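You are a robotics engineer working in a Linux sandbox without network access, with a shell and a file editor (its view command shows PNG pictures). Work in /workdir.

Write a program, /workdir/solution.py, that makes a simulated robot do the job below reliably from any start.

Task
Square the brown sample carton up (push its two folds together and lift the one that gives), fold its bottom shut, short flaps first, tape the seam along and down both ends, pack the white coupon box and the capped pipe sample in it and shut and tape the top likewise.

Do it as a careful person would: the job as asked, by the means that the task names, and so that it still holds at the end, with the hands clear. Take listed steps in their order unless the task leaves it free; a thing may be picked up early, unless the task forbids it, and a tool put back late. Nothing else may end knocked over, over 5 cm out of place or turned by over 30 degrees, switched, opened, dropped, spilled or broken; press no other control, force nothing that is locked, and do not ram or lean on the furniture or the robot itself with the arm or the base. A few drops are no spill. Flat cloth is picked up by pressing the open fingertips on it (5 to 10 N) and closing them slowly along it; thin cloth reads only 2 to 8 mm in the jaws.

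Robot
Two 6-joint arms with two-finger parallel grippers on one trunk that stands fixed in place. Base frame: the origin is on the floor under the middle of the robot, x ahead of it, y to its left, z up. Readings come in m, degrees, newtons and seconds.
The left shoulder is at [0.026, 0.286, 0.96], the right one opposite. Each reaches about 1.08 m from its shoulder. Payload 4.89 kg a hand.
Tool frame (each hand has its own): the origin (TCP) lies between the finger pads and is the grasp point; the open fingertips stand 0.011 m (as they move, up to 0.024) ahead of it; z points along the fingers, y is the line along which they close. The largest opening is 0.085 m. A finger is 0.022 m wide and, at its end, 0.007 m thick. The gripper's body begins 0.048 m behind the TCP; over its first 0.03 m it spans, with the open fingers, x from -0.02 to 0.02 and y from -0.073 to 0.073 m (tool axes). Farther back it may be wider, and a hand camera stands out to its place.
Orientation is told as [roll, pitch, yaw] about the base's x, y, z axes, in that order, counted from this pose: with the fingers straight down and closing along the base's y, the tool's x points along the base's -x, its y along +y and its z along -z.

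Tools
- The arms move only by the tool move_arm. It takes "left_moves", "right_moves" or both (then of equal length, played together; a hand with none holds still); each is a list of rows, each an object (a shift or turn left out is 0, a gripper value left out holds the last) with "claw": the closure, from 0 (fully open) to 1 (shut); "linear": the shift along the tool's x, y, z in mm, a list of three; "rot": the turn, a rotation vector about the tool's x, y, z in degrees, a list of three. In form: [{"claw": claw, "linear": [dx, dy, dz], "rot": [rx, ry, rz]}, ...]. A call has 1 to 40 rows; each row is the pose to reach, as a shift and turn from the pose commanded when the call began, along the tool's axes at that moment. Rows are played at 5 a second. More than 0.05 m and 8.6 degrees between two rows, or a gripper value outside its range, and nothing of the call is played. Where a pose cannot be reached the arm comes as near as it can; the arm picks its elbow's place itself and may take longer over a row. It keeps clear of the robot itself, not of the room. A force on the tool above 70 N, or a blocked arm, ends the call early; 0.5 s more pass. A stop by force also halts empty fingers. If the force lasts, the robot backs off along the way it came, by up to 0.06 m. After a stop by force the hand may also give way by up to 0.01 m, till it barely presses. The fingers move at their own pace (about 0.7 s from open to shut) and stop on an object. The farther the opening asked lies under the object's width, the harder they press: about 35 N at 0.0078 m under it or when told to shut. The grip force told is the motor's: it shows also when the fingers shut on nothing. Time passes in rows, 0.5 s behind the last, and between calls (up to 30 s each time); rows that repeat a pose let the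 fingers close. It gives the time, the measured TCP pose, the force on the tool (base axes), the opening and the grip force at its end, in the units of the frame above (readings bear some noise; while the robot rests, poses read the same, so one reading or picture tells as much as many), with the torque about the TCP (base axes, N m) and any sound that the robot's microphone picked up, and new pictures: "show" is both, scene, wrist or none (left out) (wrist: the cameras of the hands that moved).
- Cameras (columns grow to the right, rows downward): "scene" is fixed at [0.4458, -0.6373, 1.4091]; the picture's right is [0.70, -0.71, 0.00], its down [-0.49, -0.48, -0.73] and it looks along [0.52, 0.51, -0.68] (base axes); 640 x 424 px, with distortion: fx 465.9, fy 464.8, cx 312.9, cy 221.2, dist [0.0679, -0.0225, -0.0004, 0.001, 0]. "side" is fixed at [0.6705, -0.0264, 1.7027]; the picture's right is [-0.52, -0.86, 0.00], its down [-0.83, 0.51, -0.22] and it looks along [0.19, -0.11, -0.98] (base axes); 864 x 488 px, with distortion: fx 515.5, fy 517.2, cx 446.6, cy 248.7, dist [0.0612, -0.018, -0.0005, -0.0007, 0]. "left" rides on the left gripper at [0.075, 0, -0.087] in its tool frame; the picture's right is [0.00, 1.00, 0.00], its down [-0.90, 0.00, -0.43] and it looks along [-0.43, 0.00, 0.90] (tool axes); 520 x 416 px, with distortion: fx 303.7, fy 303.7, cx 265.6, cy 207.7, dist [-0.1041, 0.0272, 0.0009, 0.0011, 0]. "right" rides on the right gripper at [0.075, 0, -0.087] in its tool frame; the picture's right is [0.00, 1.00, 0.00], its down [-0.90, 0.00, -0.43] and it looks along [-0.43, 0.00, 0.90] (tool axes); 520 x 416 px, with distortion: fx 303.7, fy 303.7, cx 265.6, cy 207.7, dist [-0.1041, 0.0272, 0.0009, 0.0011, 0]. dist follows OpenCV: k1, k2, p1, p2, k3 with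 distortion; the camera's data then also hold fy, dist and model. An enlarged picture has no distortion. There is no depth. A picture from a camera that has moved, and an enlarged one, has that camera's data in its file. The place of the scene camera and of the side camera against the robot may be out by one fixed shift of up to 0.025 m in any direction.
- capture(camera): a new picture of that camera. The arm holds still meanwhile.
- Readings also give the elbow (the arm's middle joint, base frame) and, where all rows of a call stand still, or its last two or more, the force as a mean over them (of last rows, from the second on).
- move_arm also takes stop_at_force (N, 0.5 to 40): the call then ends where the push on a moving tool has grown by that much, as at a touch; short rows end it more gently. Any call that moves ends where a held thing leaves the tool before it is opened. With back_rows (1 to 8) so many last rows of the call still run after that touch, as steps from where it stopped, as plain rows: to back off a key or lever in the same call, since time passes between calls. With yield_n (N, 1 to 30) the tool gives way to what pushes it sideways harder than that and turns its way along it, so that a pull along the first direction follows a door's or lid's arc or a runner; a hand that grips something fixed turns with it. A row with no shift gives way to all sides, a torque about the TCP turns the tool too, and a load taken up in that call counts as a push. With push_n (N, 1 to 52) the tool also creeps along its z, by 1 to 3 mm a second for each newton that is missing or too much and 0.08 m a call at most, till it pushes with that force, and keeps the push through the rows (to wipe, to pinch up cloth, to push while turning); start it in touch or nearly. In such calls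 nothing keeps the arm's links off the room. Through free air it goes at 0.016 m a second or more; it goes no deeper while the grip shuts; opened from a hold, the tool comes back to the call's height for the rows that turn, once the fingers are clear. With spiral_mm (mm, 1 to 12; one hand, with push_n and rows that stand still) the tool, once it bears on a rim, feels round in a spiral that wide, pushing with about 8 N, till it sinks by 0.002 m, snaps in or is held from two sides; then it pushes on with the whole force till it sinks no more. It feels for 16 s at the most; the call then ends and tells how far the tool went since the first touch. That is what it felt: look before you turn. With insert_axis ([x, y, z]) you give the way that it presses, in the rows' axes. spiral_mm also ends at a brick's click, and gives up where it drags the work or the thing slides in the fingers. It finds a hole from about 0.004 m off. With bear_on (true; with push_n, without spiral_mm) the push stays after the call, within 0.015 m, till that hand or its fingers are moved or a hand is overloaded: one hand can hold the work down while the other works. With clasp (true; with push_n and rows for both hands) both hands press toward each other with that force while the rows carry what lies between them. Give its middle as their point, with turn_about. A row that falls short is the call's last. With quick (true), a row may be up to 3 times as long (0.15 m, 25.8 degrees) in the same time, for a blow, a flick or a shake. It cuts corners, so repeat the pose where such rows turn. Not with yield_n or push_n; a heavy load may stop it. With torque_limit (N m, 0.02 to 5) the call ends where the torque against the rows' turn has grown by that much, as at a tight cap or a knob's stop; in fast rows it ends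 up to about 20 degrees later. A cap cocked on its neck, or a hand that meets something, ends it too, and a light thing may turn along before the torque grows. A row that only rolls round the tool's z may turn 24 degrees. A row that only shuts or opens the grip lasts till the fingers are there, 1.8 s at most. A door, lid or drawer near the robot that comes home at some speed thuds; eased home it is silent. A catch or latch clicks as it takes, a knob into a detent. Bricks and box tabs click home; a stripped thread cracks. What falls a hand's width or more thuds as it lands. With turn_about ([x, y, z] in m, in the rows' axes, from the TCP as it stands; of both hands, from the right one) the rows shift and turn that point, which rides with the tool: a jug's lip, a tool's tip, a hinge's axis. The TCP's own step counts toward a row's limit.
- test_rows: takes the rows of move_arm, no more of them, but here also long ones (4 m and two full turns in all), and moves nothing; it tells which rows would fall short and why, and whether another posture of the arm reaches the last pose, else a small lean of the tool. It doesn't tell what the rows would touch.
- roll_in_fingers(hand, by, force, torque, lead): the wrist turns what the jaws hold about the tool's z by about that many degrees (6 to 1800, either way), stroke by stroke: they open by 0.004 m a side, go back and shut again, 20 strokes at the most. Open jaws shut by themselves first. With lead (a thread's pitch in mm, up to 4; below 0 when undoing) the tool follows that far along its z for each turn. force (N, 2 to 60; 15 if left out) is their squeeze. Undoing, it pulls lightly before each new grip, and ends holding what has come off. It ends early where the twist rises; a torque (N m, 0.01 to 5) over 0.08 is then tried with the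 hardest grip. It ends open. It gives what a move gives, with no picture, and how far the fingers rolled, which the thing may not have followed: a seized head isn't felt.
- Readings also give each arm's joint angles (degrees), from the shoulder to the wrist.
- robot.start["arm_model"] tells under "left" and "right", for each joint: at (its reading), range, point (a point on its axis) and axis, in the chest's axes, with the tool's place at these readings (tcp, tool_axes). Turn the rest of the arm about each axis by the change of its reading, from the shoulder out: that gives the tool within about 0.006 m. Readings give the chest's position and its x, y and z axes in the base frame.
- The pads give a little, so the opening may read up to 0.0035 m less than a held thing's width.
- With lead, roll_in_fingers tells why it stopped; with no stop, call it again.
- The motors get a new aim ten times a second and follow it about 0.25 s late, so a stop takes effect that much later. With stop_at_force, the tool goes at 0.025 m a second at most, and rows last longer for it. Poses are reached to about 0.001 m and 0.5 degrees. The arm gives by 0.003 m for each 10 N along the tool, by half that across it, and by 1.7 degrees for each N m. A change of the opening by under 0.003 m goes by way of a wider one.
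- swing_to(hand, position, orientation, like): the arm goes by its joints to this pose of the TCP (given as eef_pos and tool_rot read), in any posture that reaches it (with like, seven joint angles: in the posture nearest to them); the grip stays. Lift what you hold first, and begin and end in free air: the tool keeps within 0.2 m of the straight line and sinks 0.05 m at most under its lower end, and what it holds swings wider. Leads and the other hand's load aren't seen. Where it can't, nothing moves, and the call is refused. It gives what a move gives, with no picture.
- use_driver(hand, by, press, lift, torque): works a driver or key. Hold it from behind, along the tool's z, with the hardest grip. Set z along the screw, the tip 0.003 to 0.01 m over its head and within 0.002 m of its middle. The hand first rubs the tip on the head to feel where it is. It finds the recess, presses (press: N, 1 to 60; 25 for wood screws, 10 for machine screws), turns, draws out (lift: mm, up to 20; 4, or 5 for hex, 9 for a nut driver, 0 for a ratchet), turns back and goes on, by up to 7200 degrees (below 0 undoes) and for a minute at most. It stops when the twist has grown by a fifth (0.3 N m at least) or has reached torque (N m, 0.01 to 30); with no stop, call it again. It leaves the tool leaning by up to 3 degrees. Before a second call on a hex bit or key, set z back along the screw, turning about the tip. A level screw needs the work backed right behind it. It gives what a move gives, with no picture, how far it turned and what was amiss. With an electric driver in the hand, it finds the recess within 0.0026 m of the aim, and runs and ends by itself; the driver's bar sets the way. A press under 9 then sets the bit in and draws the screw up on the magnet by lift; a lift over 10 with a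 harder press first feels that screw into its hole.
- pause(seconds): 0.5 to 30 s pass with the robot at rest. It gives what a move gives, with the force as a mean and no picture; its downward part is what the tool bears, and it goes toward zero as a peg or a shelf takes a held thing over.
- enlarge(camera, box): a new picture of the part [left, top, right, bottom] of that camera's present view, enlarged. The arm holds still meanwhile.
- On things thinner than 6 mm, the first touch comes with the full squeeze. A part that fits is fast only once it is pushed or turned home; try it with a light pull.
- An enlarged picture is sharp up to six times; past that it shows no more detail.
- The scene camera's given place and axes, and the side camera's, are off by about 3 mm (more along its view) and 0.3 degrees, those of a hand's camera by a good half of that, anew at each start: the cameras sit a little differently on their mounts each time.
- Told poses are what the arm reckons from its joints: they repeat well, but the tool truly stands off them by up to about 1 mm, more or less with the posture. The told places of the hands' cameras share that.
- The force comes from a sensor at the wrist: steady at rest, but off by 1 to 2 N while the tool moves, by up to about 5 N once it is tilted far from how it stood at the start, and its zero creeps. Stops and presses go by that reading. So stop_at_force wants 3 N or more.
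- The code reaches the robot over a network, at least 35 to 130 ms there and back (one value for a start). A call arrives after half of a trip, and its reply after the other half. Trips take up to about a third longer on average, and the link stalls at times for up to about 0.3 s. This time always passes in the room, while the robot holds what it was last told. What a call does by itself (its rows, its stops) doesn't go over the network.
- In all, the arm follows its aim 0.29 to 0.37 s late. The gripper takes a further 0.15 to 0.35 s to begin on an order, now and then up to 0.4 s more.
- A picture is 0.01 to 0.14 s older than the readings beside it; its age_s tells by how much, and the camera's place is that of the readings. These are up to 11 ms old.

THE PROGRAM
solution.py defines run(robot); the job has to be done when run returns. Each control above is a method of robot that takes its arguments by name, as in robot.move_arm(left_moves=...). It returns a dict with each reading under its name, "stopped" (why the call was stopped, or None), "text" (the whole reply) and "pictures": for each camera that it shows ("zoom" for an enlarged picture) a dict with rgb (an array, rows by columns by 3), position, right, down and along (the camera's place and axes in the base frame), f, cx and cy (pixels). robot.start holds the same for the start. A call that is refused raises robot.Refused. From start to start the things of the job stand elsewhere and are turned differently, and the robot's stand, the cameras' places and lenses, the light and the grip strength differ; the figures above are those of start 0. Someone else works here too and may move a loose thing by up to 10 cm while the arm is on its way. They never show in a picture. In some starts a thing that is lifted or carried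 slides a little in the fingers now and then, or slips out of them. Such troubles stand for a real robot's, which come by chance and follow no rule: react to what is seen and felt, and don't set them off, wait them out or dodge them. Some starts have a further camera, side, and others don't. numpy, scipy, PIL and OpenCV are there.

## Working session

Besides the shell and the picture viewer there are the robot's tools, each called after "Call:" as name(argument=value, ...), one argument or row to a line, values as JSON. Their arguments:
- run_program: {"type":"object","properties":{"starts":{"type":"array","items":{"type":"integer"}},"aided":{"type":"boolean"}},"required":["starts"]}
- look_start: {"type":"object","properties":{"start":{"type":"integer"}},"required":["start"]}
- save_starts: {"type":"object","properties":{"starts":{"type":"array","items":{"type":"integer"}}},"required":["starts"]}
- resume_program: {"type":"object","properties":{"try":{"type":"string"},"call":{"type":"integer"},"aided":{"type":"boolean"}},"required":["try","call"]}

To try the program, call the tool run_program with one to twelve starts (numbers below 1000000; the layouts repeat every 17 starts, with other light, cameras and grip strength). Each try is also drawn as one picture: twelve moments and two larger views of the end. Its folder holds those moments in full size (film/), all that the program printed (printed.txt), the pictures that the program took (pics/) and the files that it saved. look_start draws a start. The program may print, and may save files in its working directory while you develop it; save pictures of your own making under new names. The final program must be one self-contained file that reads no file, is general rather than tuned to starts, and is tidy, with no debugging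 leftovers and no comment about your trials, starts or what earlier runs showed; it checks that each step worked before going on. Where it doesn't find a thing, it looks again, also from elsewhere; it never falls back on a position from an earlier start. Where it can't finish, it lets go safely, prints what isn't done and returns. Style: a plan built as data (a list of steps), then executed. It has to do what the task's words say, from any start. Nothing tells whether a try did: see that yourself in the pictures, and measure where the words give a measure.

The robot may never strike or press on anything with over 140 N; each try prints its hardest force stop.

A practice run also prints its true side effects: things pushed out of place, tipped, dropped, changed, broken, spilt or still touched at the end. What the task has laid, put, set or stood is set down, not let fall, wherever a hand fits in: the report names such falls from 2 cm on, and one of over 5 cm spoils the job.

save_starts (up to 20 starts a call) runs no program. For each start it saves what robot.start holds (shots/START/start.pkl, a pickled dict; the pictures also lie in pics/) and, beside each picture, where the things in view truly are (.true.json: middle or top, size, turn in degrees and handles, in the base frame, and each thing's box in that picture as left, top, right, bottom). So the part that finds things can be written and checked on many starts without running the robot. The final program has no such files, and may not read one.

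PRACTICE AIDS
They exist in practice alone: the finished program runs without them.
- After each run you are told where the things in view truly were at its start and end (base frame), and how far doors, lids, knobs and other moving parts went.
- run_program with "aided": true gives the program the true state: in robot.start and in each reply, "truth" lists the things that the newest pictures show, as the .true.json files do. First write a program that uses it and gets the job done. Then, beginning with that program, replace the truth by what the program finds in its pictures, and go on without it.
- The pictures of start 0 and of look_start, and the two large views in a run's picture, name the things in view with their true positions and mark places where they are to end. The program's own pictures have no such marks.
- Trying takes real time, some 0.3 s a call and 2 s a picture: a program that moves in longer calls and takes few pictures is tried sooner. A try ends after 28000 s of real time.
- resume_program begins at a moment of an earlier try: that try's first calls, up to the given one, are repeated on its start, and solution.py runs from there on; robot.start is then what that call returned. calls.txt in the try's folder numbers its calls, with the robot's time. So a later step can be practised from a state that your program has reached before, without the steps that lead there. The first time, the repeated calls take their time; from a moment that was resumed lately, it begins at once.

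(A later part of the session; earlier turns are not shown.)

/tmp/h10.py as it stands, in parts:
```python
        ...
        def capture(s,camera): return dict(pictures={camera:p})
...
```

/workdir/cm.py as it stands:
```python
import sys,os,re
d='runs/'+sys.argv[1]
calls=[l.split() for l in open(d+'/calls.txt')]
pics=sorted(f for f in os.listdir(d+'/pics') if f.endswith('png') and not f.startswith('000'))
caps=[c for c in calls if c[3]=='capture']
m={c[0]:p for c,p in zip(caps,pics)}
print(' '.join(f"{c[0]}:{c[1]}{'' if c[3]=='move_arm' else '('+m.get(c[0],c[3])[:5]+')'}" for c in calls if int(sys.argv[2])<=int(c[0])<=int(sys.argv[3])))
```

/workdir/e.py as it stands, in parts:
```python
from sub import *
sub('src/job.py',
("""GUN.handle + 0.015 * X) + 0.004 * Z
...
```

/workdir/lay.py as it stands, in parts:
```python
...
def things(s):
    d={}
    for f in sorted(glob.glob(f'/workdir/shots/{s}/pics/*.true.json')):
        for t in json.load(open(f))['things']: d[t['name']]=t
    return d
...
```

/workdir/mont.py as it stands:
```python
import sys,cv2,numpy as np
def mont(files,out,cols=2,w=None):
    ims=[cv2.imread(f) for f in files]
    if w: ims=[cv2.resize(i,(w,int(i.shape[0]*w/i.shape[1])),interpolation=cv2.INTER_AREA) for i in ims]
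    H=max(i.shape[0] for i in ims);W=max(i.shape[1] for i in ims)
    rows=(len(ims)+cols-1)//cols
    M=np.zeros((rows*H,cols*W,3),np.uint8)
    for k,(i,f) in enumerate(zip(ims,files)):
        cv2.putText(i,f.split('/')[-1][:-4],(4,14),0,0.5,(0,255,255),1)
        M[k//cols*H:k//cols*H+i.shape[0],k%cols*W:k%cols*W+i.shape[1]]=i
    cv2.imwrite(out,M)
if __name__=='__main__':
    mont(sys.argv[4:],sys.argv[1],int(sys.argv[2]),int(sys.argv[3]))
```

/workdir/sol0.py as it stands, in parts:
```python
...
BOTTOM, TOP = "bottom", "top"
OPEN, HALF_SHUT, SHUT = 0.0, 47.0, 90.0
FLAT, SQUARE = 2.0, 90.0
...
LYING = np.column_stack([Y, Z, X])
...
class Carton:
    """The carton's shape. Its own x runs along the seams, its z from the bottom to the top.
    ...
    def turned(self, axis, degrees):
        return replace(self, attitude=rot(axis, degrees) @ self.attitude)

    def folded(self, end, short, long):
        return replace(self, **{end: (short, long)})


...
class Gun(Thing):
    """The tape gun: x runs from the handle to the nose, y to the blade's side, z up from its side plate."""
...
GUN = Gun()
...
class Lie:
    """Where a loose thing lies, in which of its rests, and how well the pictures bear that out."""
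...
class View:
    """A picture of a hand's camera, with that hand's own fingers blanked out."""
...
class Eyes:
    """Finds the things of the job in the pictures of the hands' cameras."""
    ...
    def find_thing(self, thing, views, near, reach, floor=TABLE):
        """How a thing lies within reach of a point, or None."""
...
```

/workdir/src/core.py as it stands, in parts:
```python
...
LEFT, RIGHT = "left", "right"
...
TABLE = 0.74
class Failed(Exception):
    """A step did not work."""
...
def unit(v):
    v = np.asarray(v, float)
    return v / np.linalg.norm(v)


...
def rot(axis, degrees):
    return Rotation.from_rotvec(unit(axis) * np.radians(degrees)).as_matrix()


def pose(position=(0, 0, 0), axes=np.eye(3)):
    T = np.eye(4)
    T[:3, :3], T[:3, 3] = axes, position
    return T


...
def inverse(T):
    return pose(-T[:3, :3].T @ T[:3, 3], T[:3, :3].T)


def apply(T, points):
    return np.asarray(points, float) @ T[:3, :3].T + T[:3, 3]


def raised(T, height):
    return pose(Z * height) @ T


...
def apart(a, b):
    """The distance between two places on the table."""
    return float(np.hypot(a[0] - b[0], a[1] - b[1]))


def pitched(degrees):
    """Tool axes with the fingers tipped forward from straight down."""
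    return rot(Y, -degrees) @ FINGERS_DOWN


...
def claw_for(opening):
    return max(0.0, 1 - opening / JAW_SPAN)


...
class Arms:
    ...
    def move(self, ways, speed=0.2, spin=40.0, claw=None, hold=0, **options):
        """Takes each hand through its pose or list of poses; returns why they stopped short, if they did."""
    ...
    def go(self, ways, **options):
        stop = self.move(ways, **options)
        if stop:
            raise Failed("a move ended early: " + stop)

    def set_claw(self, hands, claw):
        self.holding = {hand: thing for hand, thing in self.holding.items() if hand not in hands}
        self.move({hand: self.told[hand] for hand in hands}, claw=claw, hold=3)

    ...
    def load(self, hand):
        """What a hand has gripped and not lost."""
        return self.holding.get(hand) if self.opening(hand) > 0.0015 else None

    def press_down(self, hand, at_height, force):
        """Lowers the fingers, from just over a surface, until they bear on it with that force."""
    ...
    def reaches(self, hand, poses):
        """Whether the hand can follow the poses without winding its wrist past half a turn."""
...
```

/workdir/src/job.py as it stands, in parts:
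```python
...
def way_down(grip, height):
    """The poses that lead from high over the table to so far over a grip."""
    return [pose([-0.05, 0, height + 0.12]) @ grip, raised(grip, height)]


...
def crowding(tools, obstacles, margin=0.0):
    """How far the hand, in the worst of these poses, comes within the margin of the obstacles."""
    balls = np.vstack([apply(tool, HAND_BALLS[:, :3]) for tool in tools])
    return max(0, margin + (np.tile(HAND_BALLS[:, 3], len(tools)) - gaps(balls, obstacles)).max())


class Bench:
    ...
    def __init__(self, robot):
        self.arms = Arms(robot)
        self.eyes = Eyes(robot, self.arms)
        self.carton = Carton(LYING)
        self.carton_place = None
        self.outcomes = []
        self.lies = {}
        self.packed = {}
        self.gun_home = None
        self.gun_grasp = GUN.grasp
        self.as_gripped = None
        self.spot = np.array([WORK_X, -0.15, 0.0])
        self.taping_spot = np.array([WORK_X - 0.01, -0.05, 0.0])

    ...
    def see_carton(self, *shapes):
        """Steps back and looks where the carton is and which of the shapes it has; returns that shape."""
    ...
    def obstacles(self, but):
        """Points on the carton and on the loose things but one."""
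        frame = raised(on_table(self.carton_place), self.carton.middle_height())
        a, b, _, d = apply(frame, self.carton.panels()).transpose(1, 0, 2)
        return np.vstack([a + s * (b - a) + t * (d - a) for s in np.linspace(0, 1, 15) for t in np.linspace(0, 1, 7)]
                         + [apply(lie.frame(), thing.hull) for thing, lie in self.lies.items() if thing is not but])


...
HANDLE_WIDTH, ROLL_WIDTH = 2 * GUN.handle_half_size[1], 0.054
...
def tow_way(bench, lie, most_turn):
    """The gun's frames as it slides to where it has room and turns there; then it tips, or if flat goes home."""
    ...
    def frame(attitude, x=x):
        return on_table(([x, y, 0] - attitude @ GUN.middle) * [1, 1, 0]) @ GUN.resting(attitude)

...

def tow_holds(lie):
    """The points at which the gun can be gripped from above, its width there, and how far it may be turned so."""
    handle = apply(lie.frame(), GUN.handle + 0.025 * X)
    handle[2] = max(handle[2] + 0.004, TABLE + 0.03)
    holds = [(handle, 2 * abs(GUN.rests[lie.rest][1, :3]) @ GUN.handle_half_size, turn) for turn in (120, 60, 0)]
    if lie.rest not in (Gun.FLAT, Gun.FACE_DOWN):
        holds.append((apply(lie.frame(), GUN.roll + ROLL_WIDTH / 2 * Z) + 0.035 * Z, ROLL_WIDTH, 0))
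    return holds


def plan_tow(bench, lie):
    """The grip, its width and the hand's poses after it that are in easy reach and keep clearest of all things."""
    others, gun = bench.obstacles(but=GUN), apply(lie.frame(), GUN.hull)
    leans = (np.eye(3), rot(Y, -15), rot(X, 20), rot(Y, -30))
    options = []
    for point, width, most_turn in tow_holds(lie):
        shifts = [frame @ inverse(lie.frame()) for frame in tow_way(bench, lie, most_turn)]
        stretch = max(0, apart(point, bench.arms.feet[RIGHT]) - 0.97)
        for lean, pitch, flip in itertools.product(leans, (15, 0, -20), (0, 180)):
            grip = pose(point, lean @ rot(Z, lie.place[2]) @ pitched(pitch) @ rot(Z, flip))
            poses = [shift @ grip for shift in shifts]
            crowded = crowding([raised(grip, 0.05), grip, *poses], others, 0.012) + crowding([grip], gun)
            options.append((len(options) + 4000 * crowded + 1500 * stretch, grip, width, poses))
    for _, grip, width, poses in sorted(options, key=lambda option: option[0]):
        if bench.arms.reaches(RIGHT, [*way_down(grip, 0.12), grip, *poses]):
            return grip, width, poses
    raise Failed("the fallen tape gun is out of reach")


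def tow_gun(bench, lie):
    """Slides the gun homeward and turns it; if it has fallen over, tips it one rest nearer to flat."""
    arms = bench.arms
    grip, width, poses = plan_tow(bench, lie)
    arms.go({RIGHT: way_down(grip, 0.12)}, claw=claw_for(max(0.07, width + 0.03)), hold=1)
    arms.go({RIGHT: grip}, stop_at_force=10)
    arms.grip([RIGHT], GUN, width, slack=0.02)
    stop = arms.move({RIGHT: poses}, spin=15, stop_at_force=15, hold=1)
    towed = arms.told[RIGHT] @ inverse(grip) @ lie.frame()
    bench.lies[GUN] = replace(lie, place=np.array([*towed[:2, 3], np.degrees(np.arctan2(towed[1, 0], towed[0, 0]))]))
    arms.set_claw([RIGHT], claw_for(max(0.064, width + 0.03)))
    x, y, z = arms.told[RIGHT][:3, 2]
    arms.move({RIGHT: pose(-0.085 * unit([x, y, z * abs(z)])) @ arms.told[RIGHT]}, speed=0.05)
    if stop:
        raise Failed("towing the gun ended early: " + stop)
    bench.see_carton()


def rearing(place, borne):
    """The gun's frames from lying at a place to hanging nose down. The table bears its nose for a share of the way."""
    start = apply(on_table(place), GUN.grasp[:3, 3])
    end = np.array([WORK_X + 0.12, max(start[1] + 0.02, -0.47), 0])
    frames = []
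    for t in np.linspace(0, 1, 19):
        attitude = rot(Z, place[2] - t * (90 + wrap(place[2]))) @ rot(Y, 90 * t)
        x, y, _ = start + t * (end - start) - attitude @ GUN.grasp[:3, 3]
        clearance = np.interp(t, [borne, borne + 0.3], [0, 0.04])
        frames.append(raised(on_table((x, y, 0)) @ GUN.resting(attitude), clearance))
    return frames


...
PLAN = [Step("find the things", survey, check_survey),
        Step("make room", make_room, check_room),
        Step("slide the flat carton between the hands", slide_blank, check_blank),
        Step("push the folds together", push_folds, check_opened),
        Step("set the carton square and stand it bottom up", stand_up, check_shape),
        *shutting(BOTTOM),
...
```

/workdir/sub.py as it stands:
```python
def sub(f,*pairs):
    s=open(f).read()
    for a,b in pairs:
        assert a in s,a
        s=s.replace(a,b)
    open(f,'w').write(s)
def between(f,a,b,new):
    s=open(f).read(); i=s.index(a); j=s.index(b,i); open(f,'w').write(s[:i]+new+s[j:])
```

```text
truly, parts that move: brown sample carton back bottom flap turns from 90 (shut) to 0 (open) degrees: 0 at the start, 0 to 90.4 on the way, 90 at the end; brown sample carton back wall turns from 90 (shut) to 0 (open) degrees: 178 at the start, 45 to 178 on the way, 92.4 at the end; brown sample carton back top flap turns from 90 (shut) to 0 (open) degrees: 0 at the start, -0.4 to 90.4 on the way, 90.1 at the end; brown sample carton front bottom flap turns from 90 (shut) to 0 (open) degrees: 0 at the start, -0.2 to 90.4 on the way, 90 at the end; brown sample carton left bottom flap turns from 90 (shut) to 0 (open) degrees: 0 at the start, -2.9 to 168.2 on the way, 89.7 at the end; brown sample carton left wall turns from 90 (shut) to 0 (open) degrees: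 2 at the start, 2 to 135 on the way, 87.6 at the end; brown sample carton front top flap turns from 90 (shut) to 0 (open) degrees: 0 at the start, 0 to 90.4 on the way, 90.4 at the end; brown sample carton right wall turns from 90 (shut) to 0 (open) degrees: 2 at the start, 2 to 135 on the way, 87.6 at the end
Trouble at 'tape the bottom': the gun's handle does not show in the hand
The carton is packed, shut and taped.

start 145: the program ran to its end; ended at 943 s after 415 calls; force stops 0; side effects: none; picture: runs/065_start145/film.png
truly, at the start (base frame, m): brown sample carton middle [0.849, -0.163, 0.742], turned -103.0 degrees; white coupon box middle [0.785, 0.046, 0.756], turned -173.0 degrees; brown sample carton inside top [0.805, -0.153, 0.818], turned -103.0 degrees; capped pipe sample middle [0.803, 0.13, 0.762], turned -56.0 degrees; brown sample carton back bottom flap middle [0.729, -0.29, 0.751], turned to 0.0 degrees (shut 90.0, open 0.0); brown sample carton front bottom flap middle [0.762, -0.144, 0.742], turned to 0.0 degrees (shut 90.0, open 0.0); brown sample carton back wall middle [0.816, -0.309, 0.751], turned to 178.0 degrees (shut 90.0, open 0.0); brown sample carton left bottom flap middle [0.773, -0.11, 0.748], turned to 0.0 degrees (shut 90.0, open 0.0); brown sample carton left wall middle [0.856, -0.129, 0.748], turned to 2.0 degrees (shut 90.0, open 0.0); brown sample carton back top flap middle [0.902, -0.329, 0.751], turned to 0.0 degrees (shut 90.0, open 0.0)
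truly, at the end (base frame, m): brown sample carton middle [0.722, 0.025, 0.792], turned 2.0 degrees; white coupon box middle [0.73, -0.088, 0.763], turned 3.0 degrees; brown sample carton inside top [0.725, -0.052, 0.748], turned 2.0 degrees; capped pipe sample middle [0.726, -0.007, 0.765], turned 150.0 degrees; brown sample carton front top flap middle [0.724, -0.013, 0.843], turned to 90.4 degrees (shut 90.0, open 0.0); brown sample carton back top flap middle [0.731, -0.09, 0.843], turned to 90.2 degrees (shut 90.0, open 0.0); brown sample carton left top flap middle [0.654, -0.053, 0.838], turned to 91.1 degrees (shut 90.0, open 0.0); brown sample carton back wall middle [0.733, -0.129, 0.792], turned to 92.0 degrees (shut 90.0, open 0.0); brown sample carton right top flap middle [0.801, -0.05, 0.837], turned to 92.7 degrees (shut 90.0, open 0.0); brown sample carton left wall middle [0.616, -0.056, 0.792], turned to 88.0 degrees (shut 90.0, open 0.0)
truly, parts that move: brown sample carton back bottom flap turns from 90 (shut) to 0 (open) degrees: 0 at the start, 0 to 90.4 on the way, 90 at the end; brown sample carton front bottom flap turns from 90 (shut) to 0 (open) degrees: 0 at the start, -0.4 to 90.5 on the way, 90 at the end; brown sample carton back wall turns from 90 (shut) to 0 (open) degrees: 178 at the start, 45 to 178 on the way, 92 at the end; brown sample carton left bottom flap turns from 90 (shut) to 0 (open) degrees: 0 at the start, -2.6 to 172 on the way, 89.7 at the end; brown sample carton left wall turns from 90 (shut) to 0 (open) degrees: 2 at the start, 2 to 135 on the way, 88 at the end; brown sample carton back top flap turns from 90 (shut) to 0 (open) degrees: 0 at the start, -0.1 to 90.4 on the way, 90.2 at the end; brown sample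 carton right bottom flap turns from 90 (shut) to 0 (open) degrees: -0 at the start, -0.7 to 166.5 on the way, 89.7 at the end; brown sample carton right wall turns from 90 (shut) to 0 (open) degrees: 2 at the start, 2 to 135 on the way, 88 at the end
The carton is packed, shut and taped.

start 146: the program ran to its end; ended at 996 s after 428 calls; force stops 0; side effects: none; picture: runs/065_start146/film.png
truly, at the start (base frame, m): brown sample carton middle [0.746, -0.197, 0.742], turned -102.0 degrees; white coupon box middle [0.67, 0.033, 0.756], turned -72.0 degrees; brown sample carton inside top [0.703, -0.188, 0.818], turned -102.0 degrees; capped pipe sample middle [0.762, 0.198, 0.762], turned -94.0 degrees; brown sample carton back bottom flap middle [0.628, -0.325, 0.751], turned to 0.0 degrees (shut 90.0, open 0.0); brown sample carton back wall middle [0.715, -0.344, 0.751], turned to 178.0 degrees (shut 90.0, open 0.0); brown sample carton front bottom flap middle [0.659, -0.179, 0.742], turned to 0.0 degrees (shut 90.0, open 0.0); brown sample carton back top flap middle [0.802, -0.362, 0.751], turned to 0.0 degrees (shut 90.0, open 0.0); brown sample carton left bottom flap middle [0.671, -0.145, 0.748], turned to 0.0 degrees (shut 90.0, open 0.0); brown sample carton left wall middle [0.754, -0.163, 0.748], turned to 2.0 degrees (shut 90.0, open 0.0); brown sample carton front top flap middle [0.833, -0.216, 0.742], turned to 0.0 degrees (shut 90.0, open 0.0); brown sample carton left top flap middle [0.837, -0.181, 0.748], turned to 0.0 degrees (shut 90.0, open 0.0); red tape gun middle [0.886, -0.567, 0.769], turned -9.0 degrees
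truly, at the end (base frame, m): brown sample carton middle [0.72, 0.026, 0.792], turned 2.0 degrees; white coupon box middle [0.729, -0.087, 0.763], turned -178.0 degrees; brown sample carton inside top [0.722, -0.051, 0.748], turned 2.0 degrees; capped pipe sample middle [0.724, -0.008, 0.765], turned 104.0 degrees; brown sample carton front top flap middle [0.721, -0.012, 0.843], turned to 90.4 degrees (shut 90.0, open 0.0); brown sample carton back top flap middle [0.729, -0.089, 0.843], turned to 90.1 degrees (shut 90.0, open 0.0); brown sample carton left top flap middle [0.651, -0.051, 0.839], turned to 90.7 degrees (shut 90.0, open 0.0); brown sample carton back wall middle [0.73, -0.127, 0.792], turned to 92.4 degrees (shut 90.0, open 0.0); brown sample carton right top flap middle [0.799, -0.05, 0.837], turned to 92.6 degrees (shut 90.0, open 0.0); brown sample carton left wall middle [0.613, -0.054, 0.792], turned to 87.6 degrees (shut 90.0, open 0.0)
truly, parts that move: brown sample carton back bottom flap turns from 90 (shut) to 0 (open) degrees: 0 at the start, 0 to 90.4 on the way, 90 at the end; brown sample carton back wall turns from 90 (shut) to 0 (open) degrees: 178 at the start, 45 to 178 on the way, 92.4 at the end; brown sample carton front bottom flap turns from 90 (shut) to 0 (open) degrees: 0 at the start, -1 to 90.4 on the way, 90 at the end; brown sample carton back top flap turns from 90 (shut) to 0 (open) degrees: 0 at the start, 0 to 90.4 on the way, 90.1 at the end; brown sample carton left bottom flap turns from 90 (shut) to 0 (open) degrees: 0 at the start, -2.4 to 172 on the way, 89.7 at the end; brown sample carton left wall turns from 90 (shut) to 0 (open) degrees: 2 at the start, 2 to 135 on the way, 87.6 at the end; brown sample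 carton front top flap turns from 90 (shut) to 0 (open) degrees: 0 at the start, 0 to 90.4 on the way, 90.4 at the end; brown sample carton left top flap turns from 90 (shut) to 0 (open) degrees: 0 at the start, 0 to 166.2 on the way, 90.7 at the end
The carton is packed, shut and taped.

start 147: the program ran to its end; ended at 943 s after 413 calls; force stops 0; side effects: none; picture: runs/065_start147/film.png
truly, at the start (base frame, m): brown sample carton middle [0.848, -0.18, 0.742], turned -99.0 degrees; white coupon box middle [0.879, 0.112, 0.756], turned 18.0 degrees; brown sample carton inside top [0.804, -0.173, 0.818], turned -99.0 degrees; capped pipe sample middle [0.854, -0.012, 0.762], turned -84.0 degrees; brown sample carton back bottom flap middle [0.737, -0.314, 0.751], turned to 0.0 degrees (shut 90.0, open 0.0); brown sample carton back wall middle [0.825, -0.328, 0.751], turned to 178.0 degrees (shut 90.0, open 0.0); red tape gun middle [0.834, -0.586, 0.769], turned 10.0 degrees; brown sample carton back top flap middle [0.913, -0.341, 0.751], turned to 0.0 degrees (shut 90.0, open 0.0); brown sample carton front bottom flap middle [0.76, -0.166, 0.742], turned to 0.0 degrees (shut 90.0, open 0.0); brown sample carton left bottom flap middle [0.769, -0.132, 0.748], turned to 0.0 degrees (shut 90.0, open 0.0); brown sample carton left wall middle [0.853, -0.145, 0.748], turned to 2.0 degrees (shut 90.0, open 0.0); brown sample carton front top flap middle [0.935, -0.193, 0.742], turned to 0.0 degrees (shut 90.0, open 0.0); brown sample carton left top flap middle [0.937, -0.158, 0.748], turned to 0.0 degrees (shut 90.0, open 0.0)
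truly, at the end (base frame, m): brown sample carton middle [0.725, 0.026, 0.792], turned 1.0 degrees; white coupon box middle [0.726, -0.088, 0.763], turned -179.0 degrees; brown sample carton inside top [0.726, -0.051, 0.748], turned 1.0 degrees; capped pipe sample middle [0.725, -0.01, 0.765], turned 118.0 degrees; brown sample carton back top flap middle [0.73, -0.09, 0.843], turned to 90.2 degrees (shut 90.0, open 0.0); brown sample carton front top flap middle [0.725, -0.012, 0.843], turned to 90.5 degrees (shut 90.0, open 0.0); brown sample carton left top flap middle [0.654, -0.052, 0.837], turned to 93.3 degrees (shut 90.0, open 0.0); brown sample carton back wall middle [0.73, -0.128, 0.792], turned to 91.1 degrees (shut 90.0, open 0.0); brown sample carton right top flap middle [0.801, -0.05, 0.838], turned to 92.1 degrees (shut 90.0, open 0.0); brown sample carton left wall middle [0.616, -0.053, 0.792], turned to 88.9 degrees (shut 90.0, open 0.0)
truly, parts that move: brown sample carton back bottom flap turns from 90 (shut) to 0 (open) degrees: 0 at the start, 0 to 90.5 on the way, 90 at the end; brown sample carton back wall turns from 90 (shut) to 0 (open) degrees: 178 at the start, 45 to 178 on the way, 91.1 at the end; brown sample carton back top flap turns from 90 (shut) to 0 (open) degrees: 0 at the start, 0 to 90.4 on the way, 90.2 at the end; brown sample carton front bottom flap turns from 90 (shut) to 0 (open) degrees: 0 at the start, -0.3 to 90.5 on the way, 90 at the end; brown sample carton left bottom flap turns from 90 (shut) to 0 (open) degrees: 0 at the start, -3.1 to 165.1 on the way, 89.7 at the end; brown sample carton left wall turns from 90 (shut) to 0 (open) degrees: 2 at the start, 2 to 135 on the way, 88.9 at the end; brown sample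 carton front top flap turns from 90 (shut) to 0 (open) degrees: 0 at the start, -0.2 to 90.5 on the way, 90.5 at the end; brown sample carton left top flap turns from 90 (shut) to 0 (open) degrees: 0 at the start, 0 to 169.4 on the way, 93.3 at the end
The carton is packed, shut and taped.
```

```bash
cd /workdir; cut -c1-170 runs/065_start140/printed.txt | head -12; sed -n 355,420p runs/065_start140/calls.txt | cut -c1-200
```

```text
Trouble at 'tape the bottom': a move ended early: stopped in row 11 (right hand): the held thing left the tool; the commanded pose is now the measured one
Trouble at 'tape the bottom': the carton does not have the shape that it should
Trouble at 'pack the coupon box': a move ended early: stopped in row 9 (left hand): the held thing left the tool; the commanded pose is now the measured one
Trouble at 'pack the coupon box': the coupon box does not show in the carton
Trouble at 'tape the top': a move ended early: stopped in row 10 (right hand): the held thing left the tool; the commanded pose is now the measured one
Trouble at 'tape the top': the carton does not have the shape that it should
Trouble at 'tape the top': a move ended early: stopped in row 2 (right hand): the force on the tool changed by as much as was asked; the commanded pose now lies on the ro
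Trouble at 'tape the top': the carton does not have the shape that it should
Trouble at 'tape the top': a move ended early: stopped in row 2 (right hand): the force on the tool changed by as much as was asked; the commanded pose now lies on the ro
Trouble at 'tape the top': the carton does not have the shape that it should
Trouble at 'tape the top': a move ended early: stopped in row 2 (right hand): the force on the tool changed by as much as was asked; the commanded pose now lies on the ro
Trouble at 'tape the top': the carton does not have the shape that it should
355 783.6 s move_arm
356 788.7 s move_arm
357 792.6 s move_arm
358 796.0 s move_arm
359 797.6 s move_arm
360 801.1 s move_arm
361 801.2 s capture
362 802.3 s capture
363 805.2 s move_arm
364 807.3 s move_arm
365 807.4 s capture
366 808.4 s capture
367 813.8 s move_arm
368 813.9 s capture
369 818.5 s move_arm
370 822.1 s move_arm
371 824.5 s move_arm
372 824.5 s capture
373 830.8 s move_arm
374 830.8 s capture
375 835.3 s move_arm
376 838.6 s move_arm
377 840.0 s move_arm
378 843.0 s move_arm
379 845.3 s move_arm
380 846.9 s move_arm
381 848.6 s move_arm
382 849.6 s move_arm
383 852.2 s move_arm
384 853.2 s move_arm
385 856.5 s move_arm
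386 857.5 s move_arm
387 858.8 s move_arm
388 858.9 s capture
389 860.1 s capture
390 863.0 s move_arm
391 865.2 s move_arm
392 865.2 s capture
393 866.2 s capture
394 884.0 s move_arm
395 886.0 s move_arm
396 886.0 s capture
397 910.8 s move_arm
398 913.4 s move_arm
399 913.5 s capture
400 918.0 s move_arm
401 921.6 s move_arm
402 921.7 s capture
403 922.8 s capture
404 925.6 s test_rows
405 930.3 s move_arm
406 932.6 s move_arm
407 935.4 s move_arm
408 936.6 s move_arm
409 937.5 s move_arm
410 938.9 s move_arm
411 939.8 s move_arm
412 943.5 s move_arm
413 944.5 s move_arm
414 945.9 s move_arm
415 945.9 s capture
416 947.0 s capture
417 949.7 s move_arm
418 953.3 s move_arm
419 953.4 s capture
420 954.3 s capture
```

View /workdir/runs/065_start140/film.png

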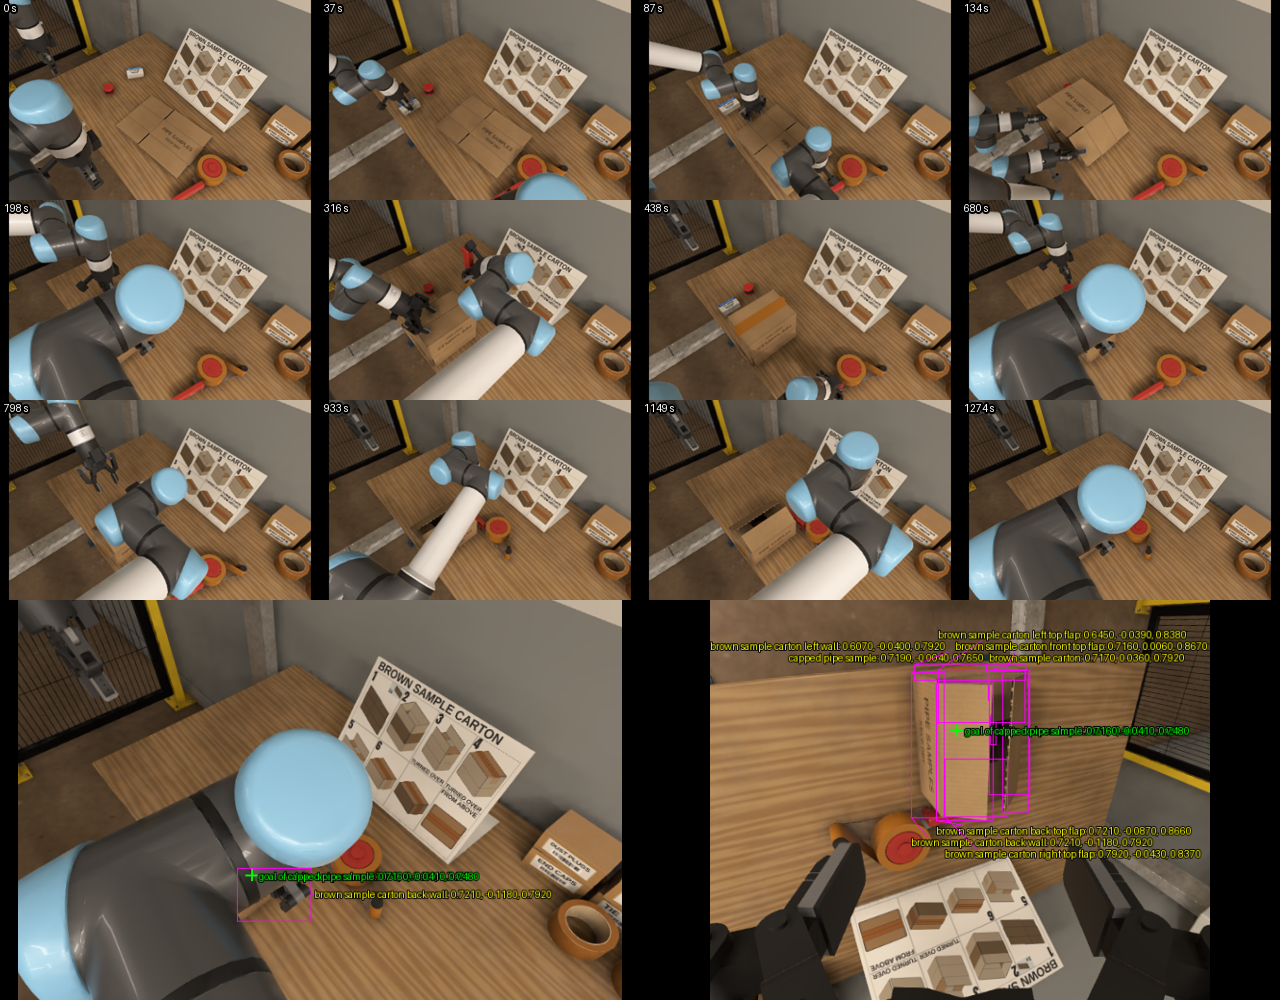

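```bash
cd /workdir && python3 cm.py 065_start140 372 440; sed -n 420,445p runs/065_start140/calls.txt | tr '\n' ';'
```

```text
372:824.5(423_r) 373:830.8 374:830.8(425_r) 375:835.3 376:838.6 377:840.0 378:843.0 379:845.3 380:846.9 381:848.6 382:849.6 383:852.2 384:853.2 385:856.5 386:857.5 387:858.8 388:858.9(440_l) 389:860.1(441_r) 390:863.0 391:865.2 392:865.2(444_r) 393:866.2(445_r) 394:884.0 395:886.0 396:886.0(449_r) 397:910.8 398:913.4 399:913.5(452_r) 400:918.0 401:921.6 402:921.7(455_r) 403:922.8(456_r) 404:925.6(test_) 405:930.3 406:932.6 407:935.4 408:936.6 409:937.5 410:938.9 411:939.8 412:943.5 413:944.5 414:945.9 415:945.9(469_l) 416:947.0(470_r) 417:949.7 418:953.3 419:953.4(473_r) 420:954.3(474_r) 421:957.1(test_) 422:961.9 423:965.0 424:967.7 425:969.0 426:970.0 427:971.3 428:972.4 429:977.1 430:978.0 431:979.4 432:979.5(486_l) 433:980.4(487_r) 434:983.2 435:986.7 436:986.9(491_r) 437:987.7(492_r) 438:990.2(test_) 439:995.0 440:997.2
420 954.3 s capture;421 957.1 s test_rows;422 961.9 s move_arm;423 965.0 s move_arm;424 967.7 s move_arm;425 969.0 s move_arm;426 970.0 s move_arm;427 971.3 s move_arm;428 972.4 s move_arm;429 977.1 s move_arm;430 978.0 s move_arm;431 979.4 s move_arm;432 979.5 s capture;433 980.4 s capture;434 983.2 s move_arm;435 986.7 s move_arm;436 986.9 s capture;437 987.7 s capture;438 990.2 s test_rows;439 995.0 s move_arm;440 997.2 s move_arm;441 1000.0 s move_arm;442 1001.1 s move_arm;443 1002.1 s move_arm;444 1003.4 s move_arm;445 1004.4 s move_arm;
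```

```bash
cd /workdir && P=runs/065_start140/pics; python3 mont.py v/a.png 3 520 $P/425_right.png $P/441_right.png $P/452_right.png $P/456_right.png $P/474_right.png runs/065_start140/film/$(ls runs/065_start140/film | sed -n 10p); ls runs/065_start140/film; ls $P | tail -4
```

```text
00_0s.png
01_37s.png
02_87s.png
03_134s.png
04_198s.png
05_316s.png
06_438s.png
07_680s.png
08_798s.png
09_933s.png
10_1149s.png
11_1274s.png
644_left.json
644_left.png
645_right.json
645_right.png
```

View /workdir/v/a.png

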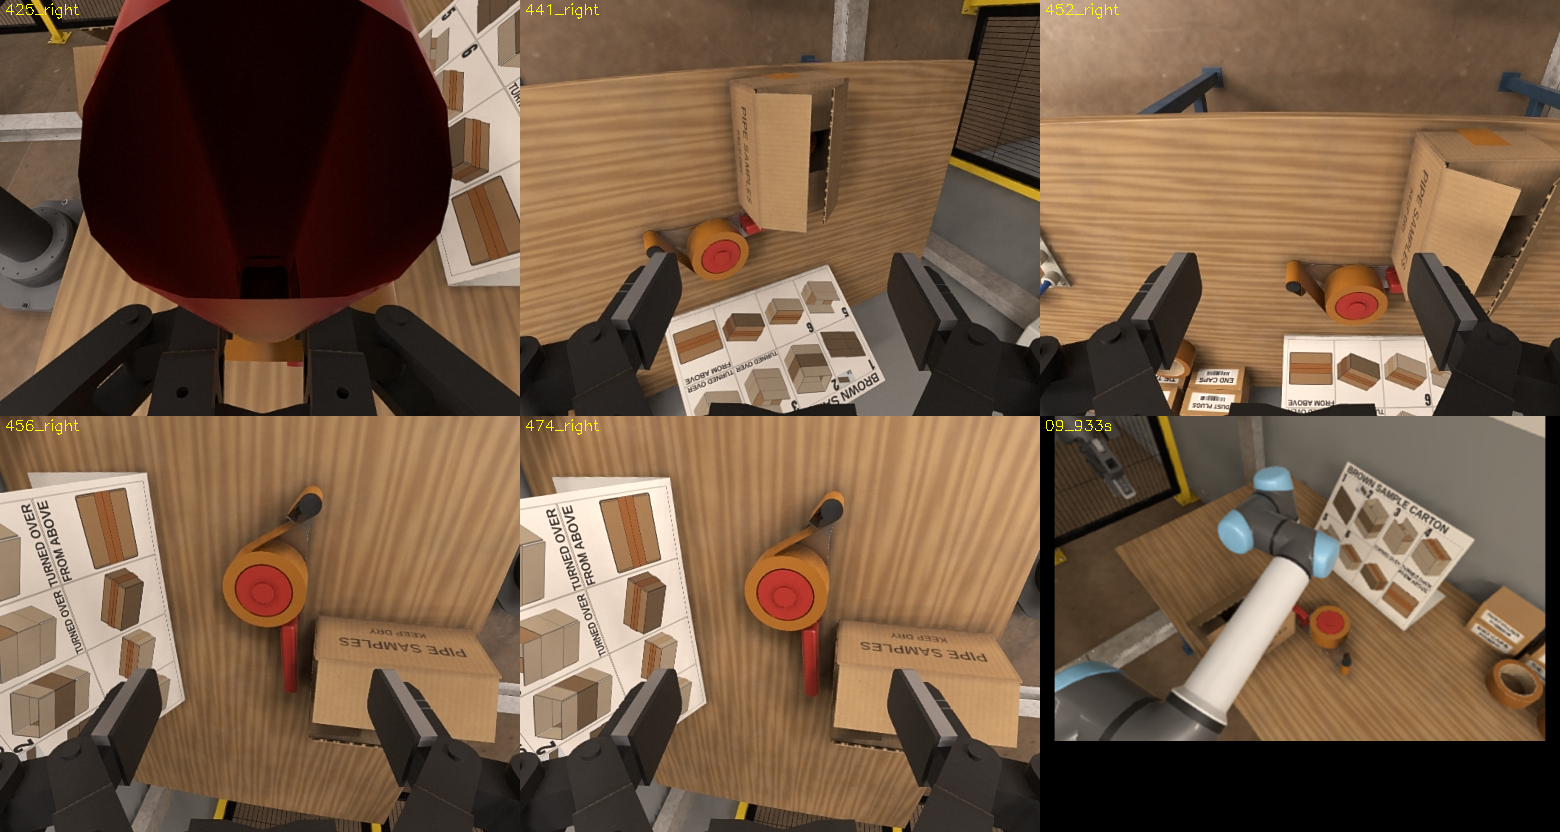

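```bash
cd /workdir; cat exp/p125.py; cat exp/debug.py; cat src/dbg.py | head -60
```

```text
def PRELUDE(bench,R):
    bench.arms.holding={RIGHT:GUN}; bench.spot[1]=bench.taping_spot[1]=-0.05
    bench.carton=replace(Carton(LYING),corner=SQUARE).turned(Y,90).turned(Z,-90).folded(BOTTOM,SHUT,HALF_SHUT)
    bench.carton_place=bench.taping_spot.copy(); bench.gun_home=np.array([0.733,-0.62,17.]); bench.as_gripped=np.array([-4.2,.2,2.1,1.6,-.1])
    bench.lies[GUN]=Lie(GUN,0,bench.gun_home)
    move=bench.arms.move
    def move2(w,*a,**k):
        r=move(w,*a,**k)
        if RIGHT in w:
            R.capture(camera='scene'); R.snap('m',cams=('left',)); t=R.truth.get('red tape gun'); R.p('>>',t['centre'],t['yaw'],t['tilt'],t['handles'][0])
        return r
    bench.arms.move=move2
    succeeds(check_gun_grasp,bench,'grasp'); succeeds(let_go,bench,'let go')
    return 99
import pickle,traceback,time
NAMES={'coupon box':'white coupon box','pipe sample':'capped pipe sample','tape gun':'red tape gun'}
_locate=locate; SCORES=[]
def locate(*a,**k):
    r=_locate(*a,**k); SCORES.append(round(float(r[0]),2)); return r
_Eyes=Eyes
class Eyes(_Eyes):
    k=0
    def views(s,hands):
        s.last=v=_Eyes.views(s,hands); s.k+=1
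        pics={}
        for h,w in zip(hands,v):
            p=dict(w.picture); p['rgb']=cv2.imencode('.png',p['rgb'])[1]; p['opening']=s.arms.opening(h); p['tool']=s.arms.measured(h); pics[h]=p; w.k=s.k
        s.rec=dict(pics=pics,truth=dict(s.robot.truth),step=s.robot.step,call=s.robot.n,tools={h:s.arms.measured(h) for h in HANDS}); s.save()
        return v
    def save(s,**k):
        s.rec.update(k); pickle.dump(s.rec,open('look%03d.pkl'%s.k,'wb'))
    def find_carton(s,shapes,views,middle,reach):
        R=s.robot; t0=time.time(); SCORES.clear()
        found=_Eyes.find_carton(s,shapes,views,middle,reach)
        if found is None: R.p('  look%d carton NONE'%s.k,SCORES); return None
        shape,place=found
        s.save(kind='carton',shapes=[(c.attitude,c.corner,c.bottom,c.top) for c in shapes],guess=middle,place=place,best=list(shapes).index(shape),views=[v.k for v in views])
        t=R.truth.get('brown sample carton')
        front=apply(raised(on_table(place),shape.middle_height()),shape.panels()[0].mean(axis=0))
        R.p('  look%d carton'%s.k,place,SCORES,shape.corner,shape.bottom,shape.top,'err',t and (np.round((front-t['centre'])*1000,1),t['yaw'],t['tilt']),'%.1fs'%(time.time()-t0))
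        return found
    def find_thing(s,thing,views,*a,**k):
        R=s.robot; t0=time.time(); SCORES.clear()
        lie=_Eyes.find_thing(s,thing,views,*a,**k); s.save(kind=thing.name,place=lie and lie.place,rest=lie and lie.rest,args=a,views=[v.k for v in views])
        t=R.truth.get(NAMES[thing.name]); e=t and (t['centre'],t['yaw'],t['tilt'])
        if t and lie: e=np.round((apply(lie.frame(),GUN.middle if thing is GUN else np.zeros(3))-t['centre'])*1000,1),t['yaw'],t['tilt']
        R.p('  look%d'%s.k,thing.name,lie and (lie.rest,lie.place),SCORES,'err',e,'%.1fs'%(time.time()-t0))
        return lie
    def hand_on_gun(s,cal=None):
        x=_Eyes.hand_on_gun(s,cal); s.save(kind='held'); t=s.robot.truth.get('red tape gun'); e=None; d=x*0 if cal is None else x-cal
        if t:
            G=GUN.shifted_grasp(d*[1,0,1,1,0])@inverse(s.arms.measured(RIGHT)); h,c=apply(G,t['handles'][0]),apply(G,t['centre']); e=np.round([h[0]*1000,(h+(c-h)*2.52)[2]*1000-29])
        s.robot.p('  look%d grasp'%s.k,'cal' if cal is None else d[[0,2,3]].round(),'e',e); return x
    def taped_shares(s,carton,place,end,views):
        r=_Eyes.taped_shares(s,carton,place,end,views); s.save(kind='tape',shape=(carton.attitude,carton.corner,carton.bottom,carton.top),place=place,end=end,views=[v.k for v in views])
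        s.robot.p('  look%d tape'%s.k,np.round(r,2)); return r
import base64,io
class _P(pickle.Pickler):
    def persistent_id(s,o):
        if o is BOX or o is PIPE or o is GUN: return o.name
        if isinstance(o,Carton): return ('c',o.attitude.tolist(),o.corner,o.bottom,o.top)
        if isinstance(o,Lie): return ('l',o.thing.name,o.rest,list(map(float,o.place)))
class _U(pickle.Unpickler):
    def persistent_load(s,i):
        T={t.name:t for t in(BOX,PIPE,GUN)}
        if not isinstance(i,tuple): return T[i]
        return Carton(np.array(i[1]),*i[2:]) if i[0]=='c' else Lie(T[i[1]],i[2],np.array(i[3]))
RESUME=None; LAST=99; PRELUDE=None; BEFORE=None
_print=print
def run(robot):
    global print,BENCH
    R=Dbg(robot); print=lambda *a:(R.p('!!',*a),_print(str(a)[:110])); BENCH=bench=Bench(R); first=0; R.step='start'
    if RESUME:
        first,R.n,state=_U(io.BytesIO(base64.b64decode(RESUME))).load()
        if 'places' in state: state['lies']={t:Lie(t,0,p) for t,p in state.pop('places').items()}
        bench.__dict__.update(state); bench.arms.holding={h:GUN for h in HANDS if robot.start[h+'_gripper_force']>15 and robot.start[h+'_opening']>0.002}
    try:
        if PRELUDE: first=PRELUDE(bench,R)
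        for k,step in enumerate(PLAN):
            if not first<=k<=LAST: continue
            R.step=step.name; R.p('==',k,step.name,'@%d'%R.n)
            _P(open('state%02d.pkl'%k,'wb')).dump((k,R.n,{a:b for a,b in bench.__dict__.items() if a not in('arms','eyes')}))
            if BEFORE: BEFORE(bench,R,k)
            if not carry_out(step,bench): succeeds(let_go,bench,'let go'); print('FAILED',step.name); return
    except Exception as e:
        R.p('CRASH',traceback.format_exc()[-900:]); print('CRASH'); return
    print('DONE')

np.set_printoptions(precision=4, suppress=True, linewidth=200)
class Dbg:
    def __init__(s, robot):
        s.r=robot; s.start=robot.start; s.Refused=robot.Refused; s.n=0; s.truth={}; s.last=robot.start; s.upd(robot.start); s.log=open('log.txt','w')
    def upd(s,r):
        s.fresh={t['name'].replace('brown sample carton ',''):t for t in (r.get('truth') or [])} if not isinstance(r.get('truth'),dict) else {t['name'].replace('brown sample carton ',''):t for t in r['truth']['things']}
        s.truth.update(s.fresh)
    def p(s,*a):
        _print(*a,file=s.log,flush=True)
    def state(s):
        o=[]
        for n,t in s.fresh.items():
            if 'flap' in n and abs(t['now'])>=1: o.append(''.join(w[0] for w in n.split()[:2])+'=%d'%round(t['now']))
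        o.sort()
        w=[t['now'] if 'back' not in n else 180-t['now'] for n,t in s.fresh.items() if 'wall' in n]
        if w: o.insert(0,'W=%.1f'%w[0])
        c=s.fresh.get('brown sample carton')
        if c: o.append('C[%d,%d,%d] y%d t%d'%(*[round(v*1000) for v in c['centre']],c['yaw'],c['tilt']))
        return ' '.join(o)
    def __getattr__(s,name):
        f=getattr(s.r,name)
        def g(**k):
            r=f(**k); s.n+=1; s.upd(r)
            line='#%d %s'%(s.n,name if name!='move_arm' else '')
            if 'left_eef_pos' in r:
                s.last=r
                for h in ('left','right'):
                    if h+'_moves' in k or name!='move_arm' or np.linalg.norm(r[h+'_wrist_force'])>4:
                        line+=' %s%s F%s o%.1f'%(h[0].upper(),[round(v*1000) for v in r[h+'_eef_pos']],r[h+'_wrist_force'],r[h+'_opening']*1000)+(' g%d'%r[h+'_gripper_force'] if h+'_moves' in k and k[h+'_moves'][-1].get('claw')==1 else '')
                line=line.replace(', ',',')
                extra=[l for l in r['text'].split('\n') if not l.startswith(('left_','right_','time_s','chest','left joints allow','right joints allow','stops so far'))]
                if extra: line+=' | '+' '.join(extra).replace('the force on the tool changed by as much as was asked; the commanded pose now lies on the row\'s line, as far along as the tool got','touch')[:300]
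            if name not in('capture','enlarge'): s.p(line,s.state())
            return r
        return g
    def snap(s,tag,at=None,size=0.25,cams=('scene','side')):
        for c in cams:
            if c in('left','right') or at is None: im=s.capture(camera=c)['pictures'][c]['rgb']
            else:
                if not isinstance(s.__dict__.get('cam_'+c),dict):
                    s.__dict__['cam_'+c]=s.start.get('pictures',{}).get(c) or s.capture(camera=c)['pictures'][c]
                p=s.__dict__['cam_'+c]; d=np.asarray(at)-p['position']; z=d@p['along']
                u=p['cx']+p['f']*(d@p['right'])/z; v=p['cy']+p['f']*(d@p['down'])/z; r=p['f']*size/z*0.75
                H,W=p['rgb'].shape[:2]
                im=s.enlarge(camera=c,box=[int(max(0,u-r)),int(max(0,v-r)),int(min(W,u+r)),int(min(H,v+r))])['pictures']['zoom']['rgb']
            cv2.imwrite('s%03d_%s_%s.png'%(s.n,tag,c),im[...,::-1])
        s.p('  snap',tag,'#%d'%s.n,s.state())
```

```bash
cd /workdir && python3 - <<'E'
from sub import sub, between
between('src/job.py','def tow_holds(lie):','def rearing(place, borne):','''def tow_holds(lie):
    """The points at which the gun can be taken from above, its width there, and how far it may be turned so.

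    A level roll is too wide for the jaws; the shut fingertips press on it instead, which the width 0 stands for.
    """
    handle = apply(lie.frame(), GUN.handle + 0.025 * X)
    handle[2] = max(handle[2] + 0.004, TABLE + 0.03)
    holds = [(handle, 2 * abs(GUN.rests[lie.rest][1, :3]) @ GUN.handle_half_size, turn) for turn in (120, 60, 0)]
    hub = apply(lie.frame(), GUN.roll + ROLL_WIDTH / 2 * Z)
    if lie.rest in (Gun.FLAT, Gun.FACE_DOWN):
        return [*holds, (hub + 0.065 * Z, 0, 0)]
    return [*holds, (hub + 0.035 * Z, ROLL_WIDTH, 0)]


def plan_tow(bench, lie):
    """The grip, its width and the hand's shifts after it that are in easy reach and keep clearest of all things."""
    others, gun = bench.obstacles(but=GUN), apply(lie.frame(), GUN.hull)
    leans = (np.eye(3), rot(Y, -15), rot(X, 20), rot(Y, -30))
    options = []
    for point, width, most_turn in tow_holds(lie):
        shifts = [frame @ inverse(lie.frame()) for frame in tow_way(bench, lie, most_turn)]
        stretch = max(0, apart(point, bench.arms.feet[RIGHT]) - 0.97)
        blocks = sum(apart(point, blocked) < 0.03 for blocked in bench.blocked_holds)
        for lean, pitch, flip in itertools.product(leans, (15, 0, -20), (0, 180)):
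            grip = pose(point, lean @ rot(Z, lie.place[2]) @ pitched(pitch) @ rot(Z, flip))
            way = [raised(grip, 0.05), grip, *(shifts @ grip)]
            crowded = crowding(way, others, 0.012) + crowding([grip], gun)
            options.append((len(options) + 6000 * crowded + 1500 * stretch + 200 * blocks, grip, width, shifts))
    for _, grip, width, shifts in sorted(options, key=lambda option: option[0]):
        if bench.arms.reaches(RIGHT, [*way_down(grip, 0.12), grip, *(shifts @ grip)]):
            return grip, width, shifts
    raise Failed("the fallen tape gun is out of reach")


def take_in_tow(bench, grip, width):
    arms = bench.arms
    arms.go({RIGHT: way_down(grip, 0.12)}, claw=claw_for(max(0.07, width + 0.03) if width else 0), hold=1)
    if arms.move({RIGHT: grip}, stop_at_force=10):
        bench.blocked_holds.append(grip[:3, 3])
        raise Failed("something stops the hand on its way to the tape gun")
    if width:
        arms.grip([RIGHT], GUN, width, slack=0.02)
    else:
        arms.press_down(RIGHT, lambda height: raised(grip, height - 0.01), 20)
    return arms.told[RIGHT]


def tow_gun(bench, lie):
    """Slides the gun homeward and turns it; if it has fallen over, tips it one rest nearer to flat."""
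    arms = bench.arms
    grip, width, shifts = plan_tow(bench, lie)
    grip = take_in_tow(bench, grip, width)
    stop = arms.move({RIGHT: shifts @ grip}, spin=15, stop_at_force=15 if width else 25, hold=1)
    towed = arms.told[RIGHT] @ inverse(grip) @ lie.frame()
    bench.lies[GUN] = replace(lie, place=np.array([*towed[:2, 3], np.degrees(np.arctan2(towed[1, 0], towed[0, 0]))]))
    arms.set_claw([RIGHT], claw_for(max(0.064, width + 0.03)))
    x, y, z = arms.told[RIGHT][:3, 2]
    arms.move({RIGHT: pose(-0.085 * unit([x, y, z * abs(z)])) @ arms.told[RIGHT]}, speed=0.05)
    if stop:
        raise Failed("towing the gun ended early: " + stop)


''')
sub('src/job.py',('''        self.as_gripped = None
''','''        self.as_gripped = None
        self.blocked_holds = []
'''),
('''    arms.set_claw([RIGHT], claw_for(max(0.064, width + 0.03)))
    x, y, z''','''    if width:
        arms.set_claw([RIGHT], claw_for(max(0.064, width + 0.03)))
    x, y, z'''))
E
cat > exp/p140.py <<'E'
def PRELUDE(bench,R):
    global tow_gun,plan_tow
    bench.spot[1]=bench.taping_spot[1]=-0.05
    c=replace(Carton(LYING),corner=SQUARE).turned(Y,90).turned(Z,-90).folded(BOTTOM,SHUT,SHUT).turned(Y,90).turned(Y,90)
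    bench.carton=c.folded(TOP,SHUT,HALF_SHUT)
    bench.carton_place=bench.taping_spot.copy(); bench.gun_home=np.array(HOME)
    bench.lies[GUN]=Lie(GUN,0,bench.gun_home)
    _tow=tow_gun; _plan=plan_tow
    def truth():
        R.capture(camera='scene'); t=R.truth.get('red tape gun'); c=R.truth.get('brown sample carton')
        return t and (t['centre'],t['yaw'],t['tilt']),'C',c['centre'][:2],c['yaw']
    def tow_gun(bench,lie):
        R.p('>> tow',lie.rest,lie.place,*truth()); _tow(bench,lie); R.p('>> towed',bench.lies[GUN].place)
    def plan_tow(bench,lie):
        g,w,s=_plan(bench,lie); R.p('>> plan',g[:3,3],g[:3,2],w,crowding([raised(g,.05),g,*(s@g)],bench.obstacles(but=GUN),0.012)); return g,w,s
    bench.see_carton()
    return [k for k,s in enumerate(PLAN) if s.name=='tape the top'][0]
E
cat > t13.py <<'E'
import sys,json,numpy as np,cv2,glob,types
src=''.join(open(f'src/{n}.py').read() for n in 'core things vision eyes job'.split())
S=types.ModuleType('S'); sys.modules['S']=S; exec(src,S.__dict__)
def view(run,name):
    j=json.load(open(f'runs/{run}/pics/{name}.json')); p={k:(np.array(v) if isinstance(v,list) else v) for k,v in j.items()}
    p['rgb']=cv2.imread(f'runs/{run}/pics/{name}.png')[...,::-1].copy()
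    return S.View(p,S.pose([0,0,5]),0.085)
if __name__=='__main__':
    print(json.load(open('runs/065_start140/pics/456_right.json')))
E
python3 t13.py; python3 cm.py 065_start140 360 369
```

```text
{'position': [0.8527, -0.3598, 1.1335], 'right': [-0.9862, 0.0009, -0.1657], 'down': [-0.0908, 0.8339, 0.5444], 'along': [0.1387, 0.5519, -0.8223], 'f': 303.7, 'cx': 265.6, 'cy': 207.7, 'fy': 303.7, 'dist': [-0.1041, 0.0272, 0.0009, 0.0011, 0], 'model': 'radial', 'age_s': 0.115}
360:801.1 361:801.2(412_l) 362:802.3(413_r) 363:805.2 364:807.3 365:807.4(416_r) 366:808.4(417_r) 367:813.8 368:813.9(419_r) 369:818.5
```

```bash
cd /workdir && cat > /tmp/q.py <<'E'
import sys; sys.path.insert(0,'/workdir')
from t13 import *
E=S.Eyes(None,None)
for n,near in (('417_right',(0.78,-0.5)),('456_right',(0.88,-0.1))):
    l=E.find_thing(S.GUN,[view('065_start140',n)],near,0.2); print(n,l.rest,l.place,l.score)
E
python3 /tmp/q.py
```

```text
417_right 0 [  0.747       -0.391      -11.95399042] 0.6630384265276414
456_right 0 [ 8.78000000e-01 -5.30000000e-02 -8.63675808e+01] 0.6062210166837115
```

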